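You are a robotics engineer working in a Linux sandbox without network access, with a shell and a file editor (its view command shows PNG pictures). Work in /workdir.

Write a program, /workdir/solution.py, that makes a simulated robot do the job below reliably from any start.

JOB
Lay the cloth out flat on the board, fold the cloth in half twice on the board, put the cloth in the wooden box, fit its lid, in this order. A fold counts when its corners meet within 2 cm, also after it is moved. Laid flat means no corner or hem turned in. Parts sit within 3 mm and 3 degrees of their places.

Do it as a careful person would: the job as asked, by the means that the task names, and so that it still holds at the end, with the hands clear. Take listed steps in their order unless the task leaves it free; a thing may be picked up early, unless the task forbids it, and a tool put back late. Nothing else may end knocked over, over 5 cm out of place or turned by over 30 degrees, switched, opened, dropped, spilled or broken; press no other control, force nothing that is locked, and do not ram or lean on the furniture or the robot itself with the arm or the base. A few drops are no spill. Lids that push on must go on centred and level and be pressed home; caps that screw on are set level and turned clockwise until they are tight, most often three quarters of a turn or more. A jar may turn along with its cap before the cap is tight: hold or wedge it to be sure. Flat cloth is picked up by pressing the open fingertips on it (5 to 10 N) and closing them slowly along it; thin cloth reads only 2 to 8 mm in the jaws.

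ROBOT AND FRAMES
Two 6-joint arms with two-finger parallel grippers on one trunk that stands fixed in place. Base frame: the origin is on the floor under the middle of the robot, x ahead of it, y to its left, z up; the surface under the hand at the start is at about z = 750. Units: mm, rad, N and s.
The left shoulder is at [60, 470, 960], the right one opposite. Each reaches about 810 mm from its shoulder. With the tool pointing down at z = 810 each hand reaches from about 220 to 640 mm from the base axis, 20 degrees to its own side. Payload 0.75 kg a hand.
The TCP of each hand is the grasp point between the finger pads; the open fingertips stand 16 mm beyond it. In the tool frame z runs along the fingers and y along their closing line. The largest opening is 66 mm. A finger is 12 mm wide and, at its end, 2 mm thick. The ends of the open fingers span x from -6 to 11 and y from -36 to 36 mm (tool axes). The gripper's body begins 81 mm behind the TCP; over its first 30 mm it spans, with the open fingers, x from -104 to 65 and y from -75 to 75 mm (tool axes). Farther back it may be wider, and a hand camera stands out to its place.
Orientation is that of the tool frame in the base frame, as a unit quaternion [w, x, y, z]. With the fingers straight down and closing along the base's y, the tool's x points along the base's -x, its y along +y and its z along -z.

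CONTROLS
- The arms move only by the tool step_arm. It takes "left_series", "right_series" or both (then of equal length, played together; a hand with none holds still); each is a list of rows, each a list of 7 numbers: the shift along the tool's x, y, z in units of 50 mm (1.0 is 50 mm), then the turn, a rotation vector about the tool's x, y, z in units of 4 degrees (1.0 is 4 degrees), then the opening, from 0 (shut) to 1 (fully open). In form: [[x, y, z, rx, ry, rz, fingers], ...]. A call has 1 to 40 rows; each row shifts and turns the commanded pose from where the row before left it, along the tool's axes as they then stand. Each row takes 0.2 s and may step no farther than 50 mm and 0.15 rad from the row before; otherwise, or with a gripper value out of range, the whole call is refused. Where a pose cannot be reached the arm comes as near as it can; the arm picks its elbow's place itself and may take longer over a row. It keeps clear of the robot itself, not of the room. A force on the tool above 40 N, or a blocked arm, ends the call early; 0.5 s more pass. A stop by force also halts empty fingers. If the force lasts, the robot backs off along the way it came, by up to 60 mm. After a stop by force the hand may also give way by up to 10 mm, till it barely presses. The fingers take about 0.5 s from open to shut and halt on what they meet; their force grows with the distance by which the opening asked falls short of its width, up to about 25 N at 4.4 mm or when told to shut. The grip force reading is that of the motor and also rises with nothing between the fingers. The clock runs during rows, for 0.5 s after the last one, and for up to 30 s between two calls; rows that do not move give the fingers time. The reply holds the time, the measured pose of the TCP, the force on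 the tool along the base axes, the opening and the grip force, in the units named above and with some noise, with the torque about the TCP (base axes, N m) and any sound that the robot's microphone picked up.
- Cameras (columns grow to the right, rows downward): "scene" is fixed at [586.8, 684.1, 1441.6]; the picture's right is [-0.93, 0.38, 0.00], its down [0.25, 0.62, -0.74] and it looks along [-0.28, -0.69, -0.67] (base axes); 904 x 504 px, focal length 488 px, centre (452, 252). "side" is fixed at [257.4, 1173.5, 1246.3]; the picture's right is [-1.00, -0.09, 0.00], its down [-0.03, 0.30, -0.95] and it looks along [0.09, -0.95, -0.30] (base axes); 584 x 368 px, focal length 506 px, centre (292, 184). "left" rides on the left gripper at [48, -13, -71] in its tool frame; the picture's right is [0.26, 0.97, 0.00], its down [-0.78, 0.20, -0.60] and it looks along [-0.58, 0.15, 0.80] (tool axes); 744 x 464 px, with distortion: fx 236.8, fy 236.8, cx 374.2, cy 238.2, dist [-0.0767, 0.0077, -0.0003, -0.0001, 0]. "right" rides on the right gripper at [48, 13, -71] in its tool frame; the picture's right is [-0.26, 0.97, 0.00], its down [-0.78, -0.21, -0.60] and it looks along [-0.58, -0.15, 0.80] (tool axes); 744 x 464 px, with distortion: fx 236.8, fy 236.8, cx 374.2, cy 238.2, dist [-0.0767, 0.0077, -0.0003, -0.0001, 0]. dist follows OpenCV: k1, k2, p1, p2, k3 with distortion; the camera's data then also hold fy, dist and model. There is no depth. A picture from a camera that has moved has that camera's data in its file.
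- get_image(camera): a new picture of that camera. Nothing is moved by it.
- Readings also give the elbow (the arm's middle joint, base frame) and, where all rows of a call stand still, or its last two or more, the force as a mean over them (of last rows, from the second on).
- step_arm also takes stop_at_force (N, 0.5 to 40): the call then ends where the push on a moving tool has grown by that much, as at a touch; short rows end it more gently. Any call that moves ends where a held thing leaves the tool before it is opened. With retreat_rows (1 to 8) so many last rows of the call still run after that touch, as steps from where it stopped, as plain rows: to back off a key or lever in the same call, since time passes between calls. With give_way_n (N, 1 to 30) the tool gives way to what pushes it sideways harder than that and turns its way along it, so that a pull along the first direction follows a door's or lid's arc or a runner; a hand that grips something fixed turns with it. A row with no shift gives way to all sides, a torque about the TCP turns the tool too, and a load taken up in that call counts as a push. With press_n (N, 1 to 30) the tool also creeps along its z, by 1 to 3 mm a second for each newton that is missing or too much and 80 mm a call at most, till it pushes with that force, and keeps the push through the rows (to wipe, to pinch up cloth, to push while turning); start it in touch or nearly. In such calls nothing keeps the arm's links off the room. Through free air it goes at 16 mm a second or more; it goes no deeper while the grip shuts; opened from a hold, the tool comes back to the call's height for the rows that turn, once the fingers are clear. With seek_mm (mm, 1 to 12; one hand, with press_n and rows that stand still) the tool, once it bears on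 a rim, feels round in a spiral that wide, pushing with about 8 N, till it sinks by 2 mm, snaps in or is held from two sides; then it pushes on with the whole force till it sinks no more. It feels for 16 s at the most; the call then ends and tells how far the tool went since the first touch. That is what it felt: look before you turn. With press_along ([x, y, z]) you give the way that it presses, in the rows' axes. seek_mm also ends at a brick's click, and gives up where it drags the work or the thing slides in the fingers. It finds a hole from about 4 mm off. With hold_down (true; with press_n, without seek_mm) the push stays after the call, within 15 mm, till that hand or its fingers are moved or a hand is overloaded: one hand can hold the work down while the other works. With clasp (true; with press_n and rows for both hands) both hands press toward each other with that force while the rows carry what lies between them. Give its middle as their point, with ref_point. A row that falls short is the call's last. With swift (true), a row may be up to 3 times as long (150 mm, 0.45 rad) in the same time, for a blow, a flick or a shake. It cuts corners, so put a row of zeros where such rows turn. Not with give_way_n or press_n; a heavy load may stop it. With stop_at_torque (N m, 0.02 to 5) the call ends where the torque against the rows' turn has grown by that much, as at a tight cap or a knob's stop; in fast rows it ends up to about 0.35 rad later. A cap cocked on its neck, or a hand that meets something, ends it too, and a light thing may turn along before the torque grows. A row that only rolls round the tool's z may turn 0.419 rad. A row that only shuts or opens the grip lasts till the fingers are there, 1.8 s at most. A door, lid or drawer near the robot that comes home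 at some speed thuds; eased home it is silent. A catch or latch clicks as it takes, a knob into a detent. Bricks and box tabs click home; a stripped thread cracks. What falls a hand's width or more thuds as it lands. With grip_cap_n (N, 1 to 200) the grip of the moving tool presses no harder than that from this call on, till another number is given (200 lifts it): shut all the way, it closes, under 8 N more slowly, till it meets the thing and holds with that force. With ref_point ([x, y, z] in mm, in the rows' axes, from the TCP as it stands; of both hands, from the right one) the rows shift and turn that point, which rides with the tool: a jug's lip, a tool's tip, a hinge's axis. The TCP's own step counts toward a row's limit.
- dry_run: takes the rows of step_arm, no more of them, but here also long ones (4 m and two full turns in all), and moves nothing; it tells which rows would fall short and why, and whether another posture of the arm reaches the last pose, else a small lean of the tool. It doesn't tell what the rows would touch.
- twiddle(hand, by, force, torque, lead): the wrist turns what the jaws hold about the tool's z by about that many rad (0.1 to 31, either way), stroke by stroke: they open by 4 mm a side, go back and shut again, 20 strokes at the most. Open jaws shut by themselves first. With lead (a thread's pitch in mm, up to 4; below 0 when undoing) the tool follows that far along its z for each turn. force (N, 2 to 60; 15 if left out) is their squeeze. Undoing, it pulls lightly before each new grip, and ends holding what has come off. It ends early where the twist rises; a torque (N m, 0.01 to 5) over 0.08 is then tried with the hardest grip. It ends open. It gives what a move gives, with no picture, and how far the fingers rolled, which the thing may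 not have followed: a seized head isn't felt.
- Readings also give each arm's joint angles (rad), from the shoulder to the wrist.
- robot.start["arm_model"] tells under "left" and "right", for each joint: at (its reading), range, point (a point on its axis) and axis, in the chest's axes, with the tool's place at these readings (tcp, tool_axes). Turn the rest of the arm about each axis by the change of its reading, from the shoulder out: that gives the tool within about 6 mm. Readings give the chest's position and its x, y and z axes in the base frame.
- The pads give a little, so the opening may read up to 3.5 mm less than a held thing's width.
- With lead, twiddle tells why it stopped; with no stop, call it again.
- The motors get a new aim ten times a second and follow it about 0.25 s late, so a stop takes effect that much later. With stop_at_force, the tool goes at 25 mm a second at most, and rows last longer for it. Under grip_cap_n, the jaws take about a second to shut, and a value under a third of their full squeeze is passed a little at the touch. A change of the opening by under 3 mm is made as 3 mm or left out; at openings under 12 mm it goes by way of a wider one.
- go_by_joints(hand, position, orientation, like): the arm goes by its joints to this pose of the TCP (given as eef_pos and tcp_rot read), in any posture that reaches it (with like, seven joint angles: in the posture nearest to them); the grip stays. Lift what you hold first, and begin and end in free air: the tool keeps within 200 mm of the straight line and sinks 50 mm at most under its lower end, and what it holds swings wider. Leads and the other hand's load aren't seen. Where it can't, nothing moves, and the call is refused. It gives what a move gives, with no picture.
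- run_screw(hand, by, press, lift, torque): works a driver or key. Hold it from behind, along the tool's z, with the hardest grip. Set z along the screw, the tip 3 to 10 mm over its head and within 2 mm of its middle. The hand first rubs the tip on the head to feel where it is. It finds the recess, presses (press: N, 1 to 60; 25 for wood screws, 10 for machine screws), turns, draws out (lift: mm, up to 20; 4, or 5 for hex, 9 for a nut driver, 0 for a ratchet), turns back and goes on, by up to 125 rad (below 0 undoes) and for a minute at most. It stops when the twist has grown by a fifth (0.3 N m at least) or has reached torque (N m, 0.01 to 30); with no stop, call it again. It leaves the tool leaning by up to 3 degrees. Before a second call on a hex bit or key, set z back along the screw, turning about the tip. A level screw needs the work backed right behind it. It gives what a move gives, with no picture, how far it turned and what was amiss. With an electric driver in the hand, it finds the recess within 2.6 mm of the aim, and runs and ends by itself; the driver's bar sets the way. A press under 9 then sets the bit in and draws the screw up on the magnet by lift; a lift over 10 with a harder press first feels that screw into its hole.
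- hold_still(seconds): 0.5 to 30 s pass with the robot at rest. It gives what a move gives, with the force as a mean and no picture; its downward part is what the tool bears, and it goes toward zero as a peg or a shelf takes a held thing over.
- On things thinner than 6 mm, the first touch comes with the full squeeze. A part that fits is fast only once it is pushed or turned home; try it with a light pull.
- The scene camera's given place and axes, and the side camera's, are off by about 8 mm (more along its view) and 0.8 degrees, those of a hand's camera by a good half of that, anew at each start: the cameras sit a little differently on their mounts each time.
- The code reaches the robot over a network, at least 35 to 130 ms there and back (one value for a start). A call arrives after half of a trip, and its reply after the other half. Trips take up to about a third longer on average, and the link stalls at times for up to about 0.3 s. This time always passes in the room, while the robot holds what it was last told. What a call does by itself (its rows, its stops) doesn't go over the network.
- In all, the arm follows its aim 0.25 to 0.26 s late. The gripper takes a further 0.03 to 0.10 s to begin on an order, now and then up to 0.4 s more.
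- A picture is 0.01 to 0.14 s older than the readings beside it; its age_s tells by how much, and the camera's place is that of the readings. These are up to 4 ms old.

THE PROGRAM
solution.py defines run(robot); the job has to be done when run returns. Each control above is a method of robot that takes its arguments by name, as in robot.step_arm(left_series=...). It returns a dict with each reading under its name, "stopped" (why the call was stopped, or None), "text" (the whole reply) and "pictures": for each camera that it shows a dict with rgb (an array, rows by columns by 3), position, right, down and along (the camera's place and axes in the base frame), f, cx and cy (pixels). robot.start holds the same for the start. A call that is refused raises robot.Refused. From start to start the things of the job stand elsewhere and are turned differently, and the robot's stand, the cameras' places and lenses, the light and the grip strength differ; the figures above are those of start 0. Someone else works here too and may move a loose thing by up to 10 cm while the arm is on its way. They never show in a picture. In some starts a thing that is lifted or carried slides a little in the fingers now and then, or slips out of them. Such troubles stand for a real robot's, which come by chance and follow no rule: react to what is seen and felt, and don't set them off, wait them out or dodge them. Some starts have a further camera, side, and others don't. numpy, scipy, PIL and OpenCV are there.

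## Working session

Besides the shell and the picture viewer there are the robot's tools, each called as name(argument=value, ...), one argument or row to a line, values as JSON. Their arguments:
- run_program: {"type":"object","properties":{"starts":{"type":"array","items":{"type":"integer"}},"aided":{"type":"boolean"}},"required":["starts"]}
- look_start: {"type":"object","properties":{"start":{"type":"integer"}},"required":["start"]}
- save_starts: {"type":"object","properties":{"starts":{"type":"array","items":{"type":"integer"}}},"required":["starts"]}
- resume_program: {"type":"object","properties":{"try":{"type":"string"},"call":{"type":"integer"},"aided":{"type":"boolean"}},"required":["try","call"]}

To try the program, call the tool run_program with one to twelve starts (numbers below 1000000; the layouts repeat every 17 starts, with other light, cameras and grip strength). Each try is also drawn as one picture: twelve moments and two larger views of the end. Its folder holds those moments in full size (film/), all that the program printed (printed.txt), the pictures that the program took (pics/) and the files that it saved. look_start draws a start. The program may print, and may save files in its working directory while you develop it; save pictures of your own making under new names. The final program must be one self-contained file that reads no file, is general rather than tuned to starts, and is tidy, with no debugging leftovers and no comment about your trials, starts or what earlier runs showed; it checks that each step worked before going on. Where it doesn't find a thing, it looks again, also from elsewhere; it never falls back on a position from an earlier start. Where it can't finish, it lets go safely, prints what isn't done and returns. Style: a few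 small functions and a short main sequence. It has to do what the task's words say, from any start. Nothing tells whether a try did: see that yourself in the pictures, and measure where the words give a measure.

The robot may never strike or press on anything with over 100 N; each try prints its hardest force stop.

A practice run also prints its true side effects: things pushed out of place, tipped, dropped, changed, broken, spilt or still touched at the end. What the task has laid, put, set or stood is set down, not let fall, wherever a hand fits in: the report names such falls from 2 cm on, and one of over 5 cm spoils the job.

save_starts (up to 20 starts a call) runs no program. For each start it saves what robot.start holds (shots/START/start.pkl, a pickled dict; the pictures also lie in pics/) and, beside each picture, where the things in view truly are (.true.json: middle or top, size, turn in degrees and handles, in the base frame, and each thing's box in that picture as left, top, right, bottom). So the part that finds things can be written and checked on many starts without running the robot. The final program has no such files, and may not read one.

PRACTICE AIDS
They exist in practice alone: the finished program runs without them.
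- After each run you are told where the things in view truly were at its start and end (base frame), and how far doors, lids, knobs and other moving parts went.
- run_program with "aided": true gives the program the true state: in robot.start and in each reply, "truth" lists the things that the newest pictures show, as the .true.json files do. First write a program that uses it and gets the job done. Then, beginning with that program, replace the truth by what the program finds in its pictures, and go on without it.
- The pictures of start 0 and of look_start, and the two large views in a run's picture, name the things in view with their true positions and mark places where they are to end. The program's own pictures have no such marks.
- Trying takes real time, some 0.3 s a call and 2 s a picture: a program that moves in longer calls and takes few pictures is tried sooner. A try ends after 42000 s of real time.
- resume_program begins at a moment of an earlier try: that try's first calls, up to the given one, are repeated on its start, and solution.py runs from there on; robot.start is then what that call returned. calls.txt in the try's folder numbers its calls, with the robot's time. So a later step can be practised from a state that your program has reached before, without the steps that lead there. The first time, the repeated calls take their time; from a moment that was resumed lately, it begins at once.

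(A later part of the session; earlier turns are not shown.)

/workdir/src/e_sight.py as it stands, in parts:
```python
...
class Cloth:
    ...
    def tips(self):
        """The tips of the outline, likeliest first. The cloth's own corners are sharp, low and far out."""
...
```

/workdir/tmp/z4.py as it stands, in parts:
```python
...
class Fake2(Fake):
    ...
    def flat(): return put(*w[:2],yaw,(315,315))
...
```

```bash
cd /workdir && cat > tmp/n3.py <<'E'
"""landing error budget"""
import sys,re,glob,numpy as np,pickle
np.set_printoptions(precision=1,suppress=True,linewidth=200)
R=[]
for d in sorted(glob.glob(f'/workdir/runs/{sys.argv[1]}_start*')):
    order=None; H=[];Lo=[]; laid=None
    for l in open(d+'/printed.txt'):
        m=re.search(r'(\[\[[-\d, \[\]]+\]\]) open=',l)
        if not m: continue
        c=np.array(eval(m[1][m[1].rfind('[['):]),float); n=int(l[1:l.index(' ')]) if l[0]=='#' else 0
        if ' flat? ' in l or 'DO slide' in l: flat=c
        if ' tent ' in l: k=flat-flat.mean(0); order=[int((k[:,:2]@w).argmax()) for w in ((1,-1),(-1,-1),(-1,1),(1,1))]; H=[];Lo=[]
        h=re.search(r'held (\S+) (\S+) (\[\[.*?\]\])',l)
        if h: H.append((float(h[1]),float(h[2]),np.array(eval(h[3])),n))
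        if ' lower ' in l: Lo.append((np.array(re.search(r'lower \[(.*?)\]',l)[1].split(),float),c[order]))
        if "'laid'" in l and Lo: laid=c[order]; tips=[np.array(eval(x)) for x in re.findall(r'\d, array\((\[.*?\])\)',l)]
        if ' check ' in l and Lo and laid is not None:
            c=c[order]
            for i,(lo,hi) in enumerate((([3],[2]),([0],[1])) if len(Lo)==2 else (([0,1],[2,3]),)):
                R.append(dict(d=d.split('/')[-1],n=H[i][3],kind='F2' if len(Lo)==1 else 'LR'[i],est=np.array(H[i][:2]),true=H[i][2],lerr=Lo[i][0],low=Lo[i][1][lo],laid=laid[hi]-tips[i],tip=tips[i],fin=c[hi]-tips[i],lfin=c[lo]-tips[i]))
            H=[];Lo=[];laid=None
pickle.dump(R,open('tmp/land.pkl','wb'))
f=lambda a:str(np.round(a).astype(int).tolist()).replace(', ',' ').replace('[[','[').replace(']]',']').replace('] [','|')
for k in sys.argv[2].split(','):
    print(k,'est  true-in-hand  laid-tip  final-tip  lower-tip  lowerr')
    for r in R:
        if r['kind']==k: print(r['d'][-2:],r['n'],f(r['est']),f(r['true']),f(r['laid']),f(r['fin']),f(r['lfin'][:,:2]),f(r['lerr']),'=>',f((r['fin'].mean(0)-r['lfin'].mean(0))[:2]))
E
python tmp/n3.py '11[68]' F2,R
```

```text
F2 est  true-in-hand  laid-tip  final-tip  lower-tip  lowerr
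34 364 [16 -22] [11 -8 -27|9 -6 -24] [11 28 22|14 23 20] [20 38 -14|22 33 -13] [22 35|17 35] [-4 3] => [2 0]
36 425 [32 -25] [19 3 -26|23 -3 -19] [29 15 12|31 13 26] [44 17 -12|46 16 -4] [45 31|43 27] [-8 2] => [1 -12]
39 293 [29 -31] [17 2 -41|16 0 -42] [3 44 23|11 43 25] [16 53 -7|25 48 -3] [29 48|28 57] [4 0] => [-8 -2]
40 319 [29 -25] [27 -3 -26|18 0 -18] [17 20 16|14 13 11] [13 30 -16|17 17 -4] [25 14|15 39] [10 1] => [-5 -3]
45 399 [26 -29] [17 1 -30|18 0 -32] [20 25 24|28 19 28] [35 31 -11|36 27 -5] [31 36|29 34] [-3 3] => [6 -6]
46 449 [33 -26] [25 -4 -28|18 0 -29] [19 24 15|16 21 20] [35 31 -17|41 28 -10] [32 28|20 38] [3 12] => [12 -4]
47 316 [31 -26] [20 -3 -29|19 0 -30] [20 22 10|21 22 18] [30 27 -16|31 26 -15] [28 32|25 36] [1 2] => [4 -8]
48 433 [39 -24] [33 -4 -24|23 4 -27] [38 16 11|33 14 15] [45 14 -18|41 16 -14] [47 11|35 20] [-3 10] => [2 0]
49 608 [35 -22] [18 -3 -26|15 -5 -25] [9 29 18|19 26 19] [16 33 -13|23 30 -12] [31 26|32 27] [4 8] => [-12 5]
50 348 [34 -29] [15 -2 -39|9 -1 -35] [13 35 24|15 29 23] [36 40 -19|42 33 -19] [43 24|38 21] [-14 11] => [-2 14]
52 807 [23 -33] [14 -3 -39|15 -2 -32] [18 31 27|25 24 21] [25 39 -7|29 32 -8] [28 40|30 40] [2 5] => [-2 -4]
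53 362 [27 -25] [21 0 -23|17 0 -23] [27 22 16|28 17 21] [33 26 -11|34 17 1] [32 22|30 27] [-2 7] => [2 -3]
53 698 [21 -31] [7 -2 -40|10 0 -31] [10 36 27|20 26 22] [24 40 -6|25 34 -3] [27 40|28 35] [0 6] => [-3 0]
56 386 [31 -17] [25 -3 -20|21 -1 -27] [21 22 12|21 28 23] [28 29 -14|31 32 -12] [39 19|33 24] [0 5] => [-6 9]
57 295 [32 -29] [28 -3 -32|25 3 -31] [20 28 8|24 25 12] [24 30 -14|25 29 -12] [24 34|21 37] [3 1] => [2 -6]
59 262 [46 -28] [32 14 -33|30 9 -22] [35 38 23|42 13 20] [32 51 -9|45 27 -5] [48 36|3 22] [-4 0] => [13 10]
59 642 [26 -17] [17 2 -28|15 0 -24] [14 25 19|22 24 25] [27 32 -12|30 32 -10] [27 27|26 23] [0 -1] => [2 7]
60 258 [22 -19] [16 -1 -27|21 0 -21] [12 23 16|25 17 13] [18 35 -13|27 28 -14] [18 29|19 31] [6 -4] => [4 2]
60 524 [25 -28] [26 -5 -18|23 -5 -31] [20 25 14|29 8 17] [31 28 -19|31 14 -12] [25 31|23 34] [2 2] => [7 -12]
60 793 [25 -19] [24 -1 -16|15 1 -28] [13 22 18|28 7 14] [20 30 -6|30 14 -13] [17 21|23 20] [1 3] => [5 2]
R est  true-in-hand  laid-tip  final-tip  lower-tip  lowerr
34 307 [32 -28] [24 4 -32] [27 -26 21] [32 -30 -12] [34 -33] [-7 2] => [-2 3]
36 365 [36 -40] [24 0 -38] [31 -37 25] [33 -47 -13] [41 -49] [-4 0] => [-8 2]
39 230 [31 -29] [29 -9 -36] [34 -19 23] [39 -25 -13] [34 -24] [-1 0] => [5 -1]
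40 261 [0 -12] [13 9 25] [28 3 -15] [26 -1 -16] [7 -14] [-6 -4] => [19 13]
42 307 [40 -23] [32 -9 -23] [36 -16 25] [36 -25 -3] [45 -30] [0 4] => [-9 5]
45 342 [34 -29] [28 4 -24] [33 -24 20] [31 -30 -10] [35 -35] [-7 -2] => [-4 5]
46 389 [22 -56] [11 3 -40] [34 -31 23] [41 -42 -19] [33 -60] [-4 0] => [8 18]
47 254 [30 -33] [27 9 -27] [27 -30 16] [29 -36 -6] [25 -42] [1 2] => [4 6]
48 127 [27 -31] [25 5 -29] [36 -30 22] [41 -35 -17] [36 -35] [-10 -6] => [5 0]
48 376 [23 -31] [24 8 -9] [36 -14 12] [36 -22 -13] [31 -35] [-10 -6] => [5 13]
48 981 [33 -33] [34 8 -27] [41 -38 11] [49 -38 -19] [37 -40] [-5 -4] => [12 2]
49 544 [25 -33] [18 -5 -42] [33 -26 34] [35 -36 -8] [32 -33] [-4 -2] => [3 -3]
50 285 [38 -28] [23 15 -25] [27 -26 7] [32 -27 -17] [39 -32] [-4 3] => [-7 5]
50 891 [36 -31] [24 -5 -33] [27 -28 27] [35 -34 -11] [40 -31] [-7 -1] => [-5 -3]
51 316 [25 -37] [-1 6 -56] [2 -48 35] [20 -53 -18] [31 -45] [-6 -3] => [-11 -8]
52 505 [31 -21] [27 -6 -30] [29 -32 18] [34 -32 -19] [34 -28] [-3 -1] => [0 -4]
52 747 [26 -27] [19 -3 -37] [20 -31 30] [29 -37 -14] [29 -33] [-5 -3] => [0 -4]
53 303 [35 -25] [30 -9 -31] [42 -22 31] [45 -32 -3] [41 -32] [0 1] => [4 0]
53 643 [35 -38] [21 9 -35] [30 -35 23] [32 -41 -12] [42 -40] [-4 -5] => [-10 -1]
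54 281 [20 -30] [7 1 -42] [7 -32 24] [22 -36 -21] [27 -34] [-5 -4] => [-5 -2]
54 733 [34 -17] [26 -12 -20] [27 0 26] [40 -40 -20] [35 -29] [0 0] => [5 -11]
56 323 [28 -32] [23 3 -26] [34 -17 15] [32 -26 -7] [32 -32] [-2 2] => [0 6]
57 237 [22 -35] [19 6 -27] [26 -20 14] [31 -32 -18] [30 -36] [-8 -3] => [1 4]
57 803 [24 -31] [21 -2 -22] [30 -9 21] [32 -32 -6] [25 -31] [1 -4] => [7 -1]
58 473 [38 -34] [23 0 -44] [33 -34 36] [34 -41 7] [37 -38] [4 -11] => [-3 -3]
58 678 [24 -25] [18 -14 -29] [29 -12 40] [28 -26 8] [32 -31] [-4 -5] => [-4 5]
59 200 [15 -2] [42 -2 8] [8 34 -15] [7 36 -16] [17 -11] [-1 3] => [-10 47]
59 583 [36 -47] [21 -2 -43] [28 -36 30] [34 -48 -12] [39 -53] [0 3] => [-5 5]
60 200 [26 -13] [26 -1 -20] [25 -13 11] [22 -21 -12] [23 -20] [3 -1] => [-1 -1]
60 465 [29 -17] [27 -5 -27] [22 -22 12] [25 -25 -16] [23 -27] [6 3] => [2 2]
60 736 [33 -31] [25 3 -32] [20 -27 15] [22 -43 -14] [27 -36] [5 -1] => [-5 -7]
```

```bash
cd /workdir && ls && wc -l src/*.py && cat src/i_main.py && cat dev/p.py dev/e20.py
```

```text
__pycache__
dev
geo.py
kz
last
lg
mk.py
mk.sh
mont.py
pc
pf
pics
pp
pq
pr
ps
pt
pw
py
pz
runs
shots
solution.py
src
start0
sub.py
tmp
   87 src/a_head.py
  130 src/b_arm.py
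  131 src/c_view.py
  151 src/d_rig.py
  137 src/e_sight.py
  483 src/f_cloth.py
  202 src/g_fold.py
  160 src/h_box.py
   80 src/i_main.py
 1561 total
# ---------------------------------------------------------------- the job

def corner_gap(view, board, place, first, second):
    """How far apart the corners lie that face these two ways. The red checks tell where the top layer ends."""
    cloth = Cloth([view], place, board, 100)
    if cloth.share < .02:
        raise Trouble("the cloth is not where it was")
    colours = view.colours(view.pixels(cloth.points))
    red = ndimage.gaussian_filter(np.log(colours[..., 0] / colours[..., 1]), 1)
    red[~ndimage.binary_erosion(cloth.mask, iterations=5)] = -1

    def crossing(near, reach):
        return cloth.points.reshape(-1, 3)[np.where(length(cloth.points - near) < reach, red, -2).argmax()]

    near, ways = cloth.cells[length(cloth.cells - place) < 45], np.array([first, second])
    tips = np.array([near[(near @ mix(first, second, share)).argmax()] for share in (.27, .73)])
    some = crossing(tips.mean(0) - (first + second) * 38, 26)
    rows = (((tips - some) @ ways.T).max(0) - MARGIN + 8) // CHECK
    outer = crossing(some + rows @ ways * CHECK, 10)
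    diagonal = heading(bearing(outer - crossing(outer - (first + second) * CHECK, 12)))
    corners = np.vstack([tips, outer + diagonal * MARGIN * np.sqrt(2)])
    return length(corners - corners[:, None]).max()


def check_fold(rig, cloth, depth, width, limit, lookers=()):
    """Check the size of the folded cloth, and that its far corners (left, right) meet under these hands' cameras."""
    (way, across), places = cloth.axes(), dict(zip(lookers, cloth.outer_corners()[::3]))
    excess = cloth.sides() - (width, depth, width, depth)
    if places:
        rig.park([arm for arm in rig.arms if arm not in places])
        rig.move({arm: [rig.rise(arm), arm.step_to(place, pointing(-arm.side * QUARTER), 1.0, 150), Step(), Step()]
                  for arm, place in places.items()})
    gaps = [corner_gap(rig.look(arm), rig.board, place, way, across * side)
            for (arm, place), side in zip(places.items(), (1, -1))]
    SAY('check', depth, width, excess.round(), 'gap', np.round(gaps), rig.robot.offsets())
    if max(gaps, default=0) > limit or excess.max() > limit - 3 or excess.min() < -20:
        raise Trouble("the corners of the fold do not meet")
    return cloth


def fold_twice(rig, cloth, limit):
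    """Fold the flat cloth to a strip, and the strip to a square. Gives where that then lies."""
    first_fold(rig, cloth)
    strip = check_fold(rig, find_cloth(rig, work_place(rig)), CLOTH / 2, CLOTH, limit - 2, rig.arms)
    place = turn_strip(rig, strip)
    second_fold(rig, check_fold(rig, find_cloth(rig, place), CLOTH, CLOTH / 2, limit - 2))
    check_fold(rig, find_cloth(rig, place + X * 30), CLOTH / 2, CLOTH / 2, limit, [rig.left])
    return place + X * 30


def pack_cloth(rig):
    """Spread and fold the cloth and put it in the box, anew if a fold is not true. Gives the box and the lid."""
    place = place_on(rig.board, 0, 300)
    for limit in np.linspace(17, 20, 7)[:P['tries']]:
        with recovering(rig):
            place = fold_twice(rig, spread(rig, place), limit)
            box, lid = find_box_and_lid(rig)
            pick_up(rig, find_cloth(rig, place))
            box = stow(rig, box)
            check_fold(rig, settle(rig, box), CLOTH / 2, CLOTH / 2, limit - 1.5, [rig.right])
            return box, lid
        if rig.robot.t > P['until']: raise SystemError
        with recovering(rig):
            unfold(rig)
        place = work_place(rig)
    raise Trouble("the cloth could not be folded and put away")


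def close_box(rig, places):
    for _ in range(4):
        with recovering(rig):
            places = find_box_and_lid(rig, places)
            return put_lid_on(rig, *places)
    raise Trouble("the lid is not on")


def main(rig):
    calibrate(rig)
    close_box(rig, pack_cloth(rig))
    rig.park(rig.arms)
P={'rounds':18,'tries':7,'until':1400,'depth':27,'deep':26,'ymin':-36,'broad':.235,'xp':410,'far':(94,90,85),'ins':(33,30)}
P.update(tilt=20,lay=((-4,103,53,45,115),(26,66,70,57,142),(37,52,80,58,152),(35,30,80,44,158)))
P.update(rim=100)
def run(robot):
    spy=Spy(robot); rig=attach(spy,Rig(spy))
    try: main(rig)
    except Exception: import traceback; spy.say(traceback.format_exc()[-700:])
    print(' '*3000)
```

```bash
cd /workdir && cat src/g_fold.py src/h_box.py
```

```text
# ---------------------------------------------------------------- folding

def shut_on_cloth(rig, arm, fewest, most):
    """Shut the fingers. Gives whether the opening fits so many layers, held by their faces."""
    rig.move({arm: [Step(opening=0.0), Step(), Step()]}, grip_cap_n=10)
    SAY('gripped', arm.width, arm.squeeze, rig.robot.in_hand(arm) if rig.look(arm) else 0)
    return .65 + .8 * fewest < arm.width < 1.3 + 1.05 * most


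class Edge:
    """The left edge of the board, where the left hand gets under a far (end 1) or near (end -1) corner."""

    def __init__(self, rig, corner, end):
        self.rig, self.arm, self.end, self.ahead = rig, rig.left, end, within(rig.board, corner)[0]

    def jaws(self, aside, inside, up, opening=1.0, lean=62, roll=0):
        """The pose with the lower fingertip so far aside from the corner and inside the edge."""
        lower = place_on(self.rig.board, self.ahead - self.end * aside, BOARD / 2 - inside, up)
        return over_finger(lower, sideways(self.arm, self.rig.board.yaw, lean, 90 + (90 - roll) * self.end), opening)

    def overhang(self):
        """Look from beside the board. Notes where the corner is, and gives how far the hem beside it juts out."""
        rig, arm, board = self.rig, self.arm, self.rig.board
        rig.move({arm: [rig.rise(arm), self.jaws(50, -50, 90), self.jaws(50, -40, 38 + 11 * self.end), Step(), Step()]})
        view, points = rig.look(arm), ground(place_on(board, self.ahead, BOARD / 2), board.yaw, 60, 1.5)
        colours, cells = view.colours(view.pixels(points)), within(board, points) - Y * BOARD / 2
        jutting = (cells[..., 1] > 3) & (warmth(colours) > 0) & (colours[..., 0] > 80) & view.shows(points)
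        layers = ndimage.binary_opening(jutting | Cloth.pale(view, colours, board), np.ones((1, 2)))
        cells = cells[largest_part(ndimage.binary_opening(ndimage.binary_closing(layers, np.ones((1, 8))), np.ones((4, 4))))]
        if len(cells) < 200:
            raise Trouble("the left hand does not see its corner")
        self.ahead = cells[(cells @ (Y + X * self.end)).argmax(), 0]
        return cells[abs(cells[:, 0] - self.ahead + self.end * 17) < 5, 1].max(initial=-60)

    def take(self, layers, aside, shift):
        """Get all layers between the fingers. Several are stiff enough to be shifted on up the lower finger."""
        rig, arm, jaws, roll = self.rig, self.arm, self.jaws, P['tilt'] * (layers == 4)
        for wanted in (9, 15, 20) if layers == 1 else (4, 0, 8):
            lack = 0
            for rest in range(4, -1, -1):
                overhang = self.overhang()
                SAY('lack', round(wanted - overhang), rig.robot.nearest(place_on(rig.board, self.ahead, BOARD / 2 + overhang)))
                if -3 * layers < overhang - wanted < 6 or not rest:
                    break
                lack = (wanted + 1.5 - overhang) / (2 if (wanted - overhang) * lack < 0 else 1)
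                shift(lack)
            rig.move({arm: [jaws(aside, -17 - max(overhang, 0), up) for up in (15, 0)]}, 100)
            rig.press({arm: arm.goal}, 2, [1.0] * 6)
            rig.press({arm: arm.goal}, 2, [1.0] * 8, {arm: (jaws(aside, 4, 0).tip - arm.goal.tip) * (X + Y) / 8})
            if layers > 1:
                shift(P['deep'] - overhang)
            reached = (self.ahead - within(rig.board, arm.goal.tip)[0]) * self.end
            rig.robot.both(('at edge', arm.pose()[0] - jaws(0, 0, -6).tip), [arm])
            rig.move({arm: [jaws(reached, *point) for point in (
                (-2, 4), (-1, 6, .7, 59, roll / 3), (1, 8, .4, 56, roll / 1.5), (2, 10, .12, 54, roll))]}, 16)
            if shut_on_cloth(rig, arm, layers, layers):
                return
            rig.move({arm: [jaws(reached, inside, 10, .6, 58) for inside in (0, -55)]}, 60, grip_cap_n=200)
        raise Trouble("the left hand missed its corner")

    def take_layers(self, layers, aside):
        """Take a corner of the folded cloth, which the right hand shifts."""
        rig, across = self.rig, heading(self.rig.board.yaw + QUARTER)
        place = place_on(rig.board, self.ahead - self.end * 60, BOARD / 2 - 62)
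        press_on(rig, {rig.right: place - across * max(place[1] + .65 * place[0] - 345, 0)})
        self.take(layers, aside, lambda far: drag(rig, {rig.right: across * far}))


def take_from_hem(rig, cloth):
    """Take the near right corner by its faces with the right hand, while the left one holds its hem up."""
    (left, right), hem = rig.arms, Hem(rig, cloth, rig.right)
    SAY('tent', hem.nearer)
    for far in np.array(P['far']) - hem.nearer:
        hem.run_along(-1, 35, ((5, mix(50, far, .5), P['ins'][0], 9), (20, far, P['ins'][1], 9)))
        if shut_on_cloth(rig, right, 1, 1):
            break
        hem.withdraw()
    else:
        raise Trouble("the right hand missed its corner")
    rig.move({left: [hem.lowered(10)], right: [hem.jaws(-far - 10, 28, 16, 0, 0.0)]}, 80)
    unpinch(rig, {left: hem.hold})
    rig.move({left: [rig.rise(left)], right: [hem.jaws(-far - 35, 36, 16, 0, 0.0)]})


def held_corner(rig, arm, view):
    """How far the corner in these fingers lies to their side and behind their tips, as the other hand sees it."""
    tip, rot = arm.pose()
    plane = ground(np.zeros(3), 0, 70, 1)[..., (1, 2, 0)]
    colours = view.colours(view.pixels(tip + plane @ rot.T))
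    red = colours[..., 0]
    pale = Cloth.pale(view, colours, rig.board) & (red > .63 * np.median(red[80:110, 50:90]))
    pale = largest_part(ndimage.binary_fill_holes(ndimage.binary_opening(pale, np.ones((3, 3)))))
    cells, hidden = plane[pale], ndimage.binary_closing(pale, np.ones((1, 31))) & ~pale
    if (length(cells) < 25).sum() < 100:
        raise Trouble(f"the corner in the {arm.name} hand is not in view")
    hem, finger = cells[cells[:, 0] > -24, 2].min(), plane[hidden & (length(plane - 4 * X) < 16), 2]
    bite = max(np.clip(finger.max() - 2, -6, 6) - hem, 4) if len(finger) > 15 else max(-hem, 4)
    aside = cells[cells[:, 2] < max(hem + 8, 0), 0].max() + bite / 5 - 6
    SAY('held', round(aside), round(2 - bite), rig.robot.in_hand(arm))
    if not 8 < aside < 48 or bite > 60:
        raise Trouble(f"the {arm.name} hand holds its corner badly")
    return aside, -bite - 3


def lower_corner(rig, arm, way):
    """The far corner of the cloth's lower half, as the hand sees it that carries the upper half."""
    part = Cloth([rig.look(arm)], arm.goal.tip + way * 110, rig.board, 100)
    SAY('lower', rig.robot.nearest(part.corner(way, np.cross(UP, way) * arm.side))[:2])
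    return part.corner(way, np.cross(UP, way) * arm.side)


def carry_over(rig, held, follow=lambda step, roll: {}):
    """Roll the hands over with the corners that they hold, to just above the far corners. Gives their last poses."""
    def poses(places, on, up, roll):
        steps = {arm: Step(place + way * on + UP * up, sideways(arm, yaw, 54 + 24 * np.sin(roll * DEG) ** 2, roll))
                 for arm, place in places.items()}
        return {**steps, **follow(steps[rig.left], roll)}

    yaw, (way, across, _) = rig.board.yaw, turn(UP * rig.board.yaw).T
    span = CLOTH - 10 + sum(ahead for _, ahead in held.values())
    places = {arm: rig.left.goal.tip - UP * 13 - across * span * (arm is rig.right) for arm in held}
    rig.carry(*(poses(places, *point) for point in (
        (0, 55, 25), (5, 105, 55), (15, 135, 85), (75, 110, 120), (105, 90, 135))), speed=120)
    places = {arm: lower_corner(rig, arm, way) - way * aside + across * arm.side * ahead
              for arm, (aside, ahead) in held.items()}
    rig.carry(poses(places, -30, 55, 170), speed=100)
    rig.carry(poses(places, -6, 24, 180), speed=100)
    return {arm: poses(places, 0, 16, 180)[arm] for arm in held}


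def let_slip(rig, ends, path=((23, 0), (46, 8), (50, 70))):
    """Lift the upper fingers at these poses, and draw the hands back and up along a path."""
    def drawn_back(arm, end, back, up):
        way = heading(bearing(end.rot[:, 2]))
        return arm.step_to(end.tip - way * back + UP * up, turn(np.cross(UP, way) * back * .35 * DEG) @ end.rot)

    rig.move({arm: [end] for arm, end in ends.items()}, 40)
    rig.robot.both(('laid', [arm.pose()[0] - end.tip for arm, end in ends.items()]))
    ends = {arm: over_finger(end.tip - UP * 2, end.rot, .5) for arm, end in ends.items()}
    rig.move({arm: [end, Step()] for arm, end in ends.items()}, 30, grip_cap_n=200)
    rig.move({arm: [drawn_back(arm, end, *point) for point in path] for arm, end in ends.items()}, 60)


def first_fold(rig, cloth):
    """Take both near corners by their faces, and carry them over to the far ones."""
    def shift(lack):
        press_on(rig, {left: place_on(rig.board, edge.ahead + 32, BOARD / 2 - 25 - max(lack, 0))}, .5)
        if lack > 0:
            rig.carry(shifted({right: right.goal}, across * lack), speed=80)
        drag(rig, {left: across * lack})
        if lack < 0:
            rig.carry(shifted({right: right.goal}, across * lack), speed=80)

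    (left, right), across = rig.arms, heading(rig.board.yaw + QUARTER)
    goal = place_on(rig.board, 0, max(72, P['ymin'] - rig.board.centre[1]))
    cloth = smooth(rig, bring(rig, cloth, np.r_[411 + 150 * abs(rig.board.yaw), goal[1:]], 12))
    take_from_hem(rig, cloth)
    edge = Edge(rig, cloth.outer_corners()[1], -1)
    edge.take(1, 18, shift)
    held = {arm: held_corner(rig, arm, rig.look(other)) for arm, other in permutations(rig.arms)}
    let_slip(rig, carry_over(rig, held))


def turn_strip(rig, cloth):
    """Turn the strip so that its hems lie along the left edge of the board, and press its fold flat."""
    goal = place_on(rig.board, np.clip(418 - place_on(rig.board, 0, 170)[0], -25, 45), 138)
    cloth = attempt(rig, turn_cloth, cloth, np.minimum(place_on(rig.board, 30, 70), (410, 30, np.inf)))
    near, far = cloth.outer_corners()[2:] + Y * 6
    holds = filter(None, (rig.right.level_step(mix(near, far, share), bearing(far - near) + QUARTER, 1.0)
                          for share in (.135, .237, .446, .554, .763, .865)))
    rig.move({rig.right: [Step(hold.tip + UP * up, *hold[1:]) for hold in holds for up in (45, 15, -8, -8, 45)]}, 150)
    rig.park([rig.right])
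    press_on(rig, {rig.left: cloth.frame()[0] + Y * 25})
    drag(rig, {rig.left: goal - cloth.frame()[0]})
    return goal


def second_fold(rig, cloth):
    """Carry the near end of the strip over to its far end."""
    def follow(step, roll):
        return {right: Step(step.tip + across * span + UP * roll / 12 + way * (lead * np.cos(roll * DEG) - roll / 7), hold.rot)}

    (left, right), (way, across) = rig.arms, cloth.axes()
    Edge(rig, cloth.outer_corners()[1], -1).take_layers(2, 28)
    rig.move({right: [rig.rise(right), lookout(right, left.goal.tip - across * 100, .55), Step()]})
    view = rig.look(right)
    held = {left: held_corner(rig, left, view)}
    corner = Cloth([view], left.goal.tip, rig.board, 170).corner(-way, -across)
    hold = right.level_step(corner + way * 18 + across * 20, bearing(across), .72, 20, 30)
    pinch(rig, {right: hold}, 10, {right: 2 * way})
    lead, span = np.array([way, across]) @ (right.goal.tip - left.goal.tip)
    ends = carry_over(rig, held, follow)
    tip = right.goal.tip
    rig.move({right: [Step(opening=1.0), Step(), right.step_to(tip + UP * 35, hold.rot)]})
    with suppress(Trouble):
        rig.move({right: [right.step_to(tip + way * on + UP * up, hold.rot, .1)
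                          for on, up in ((-30, 35), (-30, -18), (20, -19), (55, -21), (35, 25))]}, 80)
    let_slip(rig, ends)
    rig.park([right])
    press_on(rig, {left: ends[left].tip - UP * 12 + way * (held[left][0] - 18) - across * (held[left][1] + 14)}, .1)


# ---------------------------------------------------------------- box and lid

def spot_wood(view, board):
    """The rough places of the box and of the lid, which is the one with a dark knob."""
    def free(points):
        return np.all([off_centre(square, points) > size / 2 for square, size in zip(squares, (BOARD, BOX))], 0)

    def knob(square):
        red = view.colours(view.pixels(ground(square.centre + UP * 20, 0, 40, 2)))[..., 0]
        return ndimage.black_tophat(ndimage.uniform_filter(red, 5), 25)[10:-10, 10:-10].max() / np.median(red)

    squares = [board]
    for _ in range(2):
        squares.append(find_square(view, place_on(board, 40, -380, LID_HEIGHT - BOARD_HEIGHT), 380, BOX, free)[1])
    box, lid = sorted(squares[1:], key=knob)
    return Square(box.centre + UP * (BOX_HEIGHT - LID_HEIGHT), box.yaw), lid


def fit_slab(views, rough, height, spread, least):
    """The top of the box or the lid, fitted to at least so many points of its outline in these views."""
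    def square(x):
        return Square(rough.centre + x[:3] * (spread, spread, 2), wrap(rough.yaw, QUARTER) + x[3] * 5 * DEG)

    x, agreeing = fit_outlines(lambda x: [(view, *slab_outline(square(x), BOX, height, view.place)) for view in views],
                               4, (45, 25, 10, 4))
    SAY('fit', x.round(1), agreeing, square(x).centre, round(square(x).yaw / DEG, 1))
    if agreeing < least:
        raise Trouble("the box or its lid is not where it was seen")
    return square(x)


def look_down(rig, centre):
    """Pictures of centre from above, with the right hand turned three ways."""
    arm, views = rig.right, []
    for yaw in (60, 0, -60):
        rig.move({arm: [rig.rise(arm), arm.step_to(centre, pointing(yaw * DEG), 1.0, 230), Step()]})
        views.append(rig.look(arm))
    return views


def find_box_and_lid(rig, *known):
    """Measure both from nearby: where they were, or else where the scene camera or the hand's spots them."""
    def guesses():
        yield from known
        rig.park(rig.arms)
        yield spot_wood(rig.scene(), rig.board)
        for left in (-380, -480, -280):
            rig.move({rig.right: [rig.right.step_to(place_on(rig.board, 40, left), pointing(QUARTER), 1.0, 380)]})
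            yield spot_wood(rig.look(rig.right), rig.board)

    rig.park([rig.left])
    for box, lid in guesses():
        try:
            return [fit_slab(look_down(rig, rough.centre), rough, height, 25, 105)
                    for rough, height in ((box, BOX_HEIGHT), (lid, LID_PLATE))]
        except Trouble as trouble:
            print(trouble)
    raise Trouble("the box and its lid are not in view")


def pick_up(rig, cloth):
    """Take all layers of the folded cloth at the board's edge, and hand them to the right hand by their corners."""
    (left, right), (way, across) = rig.arms, cloth.axes()
    corner = place_on(rig.board, P['xp'] - place_on(rig.board, 0, BOARD / 2)[0], BOARD / 2)
    press_on(rig, {left: cloth.frame()[0]})
    drag(rig, {left: corner - cloth.outer_corners()[0]})
    rig.park([left])
    Edge(rig, corner, 1).take_layers(4, 26)
    rig.park([right])
    start = left.goal.tip
    rig.carry(*({left: Step(start - (way + across) * back + UP * up, sideways(left, rig.board.yaw, lean, roll))}
                for back, up, lean, roll in ((5, 50, 45, 150), (20, 120, 35, 140), (60, 235, 35, 120))), speed=100)
    rig.carry({left: Step(np.array([400, 20, start[2] + 235]), sideways(left, 0, 35, 90))}, speed=120)
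    tip, rot = left.pose()
    for beside, inside in ((-2, 18), (-8, 24), (-14, 30)):
        jaws = [Step(tip + rot @ (aside, 0, inside), rot[:, ::-1] * -1, 1.0) for aside in (120, 75, beside)]
        rig.move({right: jaws[:2]})
        rig.robot.both('before')
        rig.move({right: jaws[2:]}, 60)
        rig.robot.both('in')
        if shut_on_cloth(rig, right, 3, 4):
            rig.move({left: [Step(opening=.4), Step(), Step(tip - rot[:, 2] * 70, rot)]}, 80, grip_cap_n=200)
            return rig.park([left])
        rig.move({right: [Step(opening=1.0), jaws[1]]}, 80, grip_cap_n=200)
    raise Trouble("the right hand missed the corners")


def stow(rig, box):
    """Trail the folded cloth that hangs in the right hand into the box. Gives the box."""
    def held(across, up, yaw=42, lean=38, roll=90):
        rot = sideways(arm, box.yaw + yaw * DEG, lean, roll)
        return {arm: Step(place_on(box, across - 8 * (across > -50), across, up - BOX_DEPTH), rot)}

    arm = rig.right
    rig.carry(held(-55, 245), speed=150)
    seen = fit_slab([rig.look(arm), rig.scene()], box, BOX_HEIGHT, 25, 15)
    box = seen if length(seen.centre - box.centre) > 18 else box
    rig.carry(*(held(*point) for point in (
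        (-58, 205), (-80, 186), (-54, 160), *P['lay'])), speed=80)
    let_slip(rig, {arm: arm.goal}, ((20, 10), (45, 35), (50, 80)))
    return box


def settle(rig, box):
    """Look into the box, and draw the cloth to its middle if it leans on a wall. Gives the cloth."""
    for rest in (2, 1, 0):
        cloth = Cloth(look_down(rig, box.centre), box.centre, rig.board, 200)
        if cloth.share < .15 or off_centre(box, cloth.frame()[0]) > 60:
            raise Trouble("the cloth is not in the box")
        SAY('in box', round(cloth.share, 2), off_centre(box, cloth.cells).max().round(), cloth.sides().round(), rig.robot.offsets())
        if off_centre(box, cloth.cells).max() < P['rim'] or not rest:
            return cloth
        press_on(rig, {rig.right: cloth.frame()[0] + Y * 20})
        drag(rig, {rig.right: (box.centre - cloth.frame()[0]) * (X + Y)})


def take_lid(rig, lid):
    """Grip the knob with the fingertips on the lid."""
    arm, outward = rig.right, bearing(lid.centre - rig.right.shoulder)
    hold = within_reach(arm.level_step(lid.centre, outward + wrap(lid.yaw + QUARTER / 2 - outward, QUARTER), 1.0, 40))
    rig.move({arm: [rig.rise(arm), *(arm.step_to(hold.tip + UP * up, hold.rot, 1.0) for up in (130, 60)), Step()]})
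    if length(fit_slab([rig.look(arm)], lid, LID_PLATE, 25, 8).centre - lid.centre) > 7:
        raise Trouble("the lid has moved")
    rig.carry({arm: Step(hold.tip + UP * 9, hold.rot)}, speed=100)
    grip_knob(rig)


def grip_knob(rig):
    rig.press({rig.right: rig.right.goal}, 3, [1.0] * 6 + [.8, .6, .5, .42, .34, 0.0, 0.0], grip_cap_n=200)
    if abs(rig.right.width - KNOB) > 4:
        raise Trouble("the fingers missed the knob")


def put_lid_on(rig, box, lid):
    """Take the lid, see how it sits in the hand, and press it home. If it does not seat, lay it back."""
    def too_high():
        SAY('lid at', arm.goal.tip - home[arm].tip, round(arm.goal.tip[2] - taken[arm].tip[2], 1))
        return arm.goal.tip[2] - home[arm].tip[2]

    arm = rig.right
    take_lid(rig, lid)
    taken = {arm: arm.goal}
    rig.carry(shifted(taken, UP * 90), speed=100)
    tip, rot = arm.pose()
    held = fit_slab([rig.look(arm)], Square(lid.centre + tip - taken[arm].tip, lid.yaw), LID_PLATE, 3, 0)
    swing = turn(UP * wrap(box.yaw - held.yaw, QUARTER))
    home = {arm: Step(box.centre + UP * LID_PLATE + swing @ (tip - held.centre), swing @ rot)}
    rig.carry(shifted(home, UP * 55), speed=120)
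    rig.carry(shifted(home, UP * 14), speed=60)
    rig.press(home, 10, [0.0] * 12)
    if too_high() > 3.5:
        rig.press(home, 22, [0.0] * 5, seek_mm=6)
    rig.press(home, 15, [0.0] * 4 + [1.0] * 8)
    rig.press(home, 3, [1.0] * 8)
    if abs(too_high()) > 3.5:
        grip_knob(rig)
        rig.carry(shifted(home, UP * 55), shifted(taken, UP * 90), shifted(taken, UP * 4), speed=100)
        raise Trouble("the lid did not go home")
```

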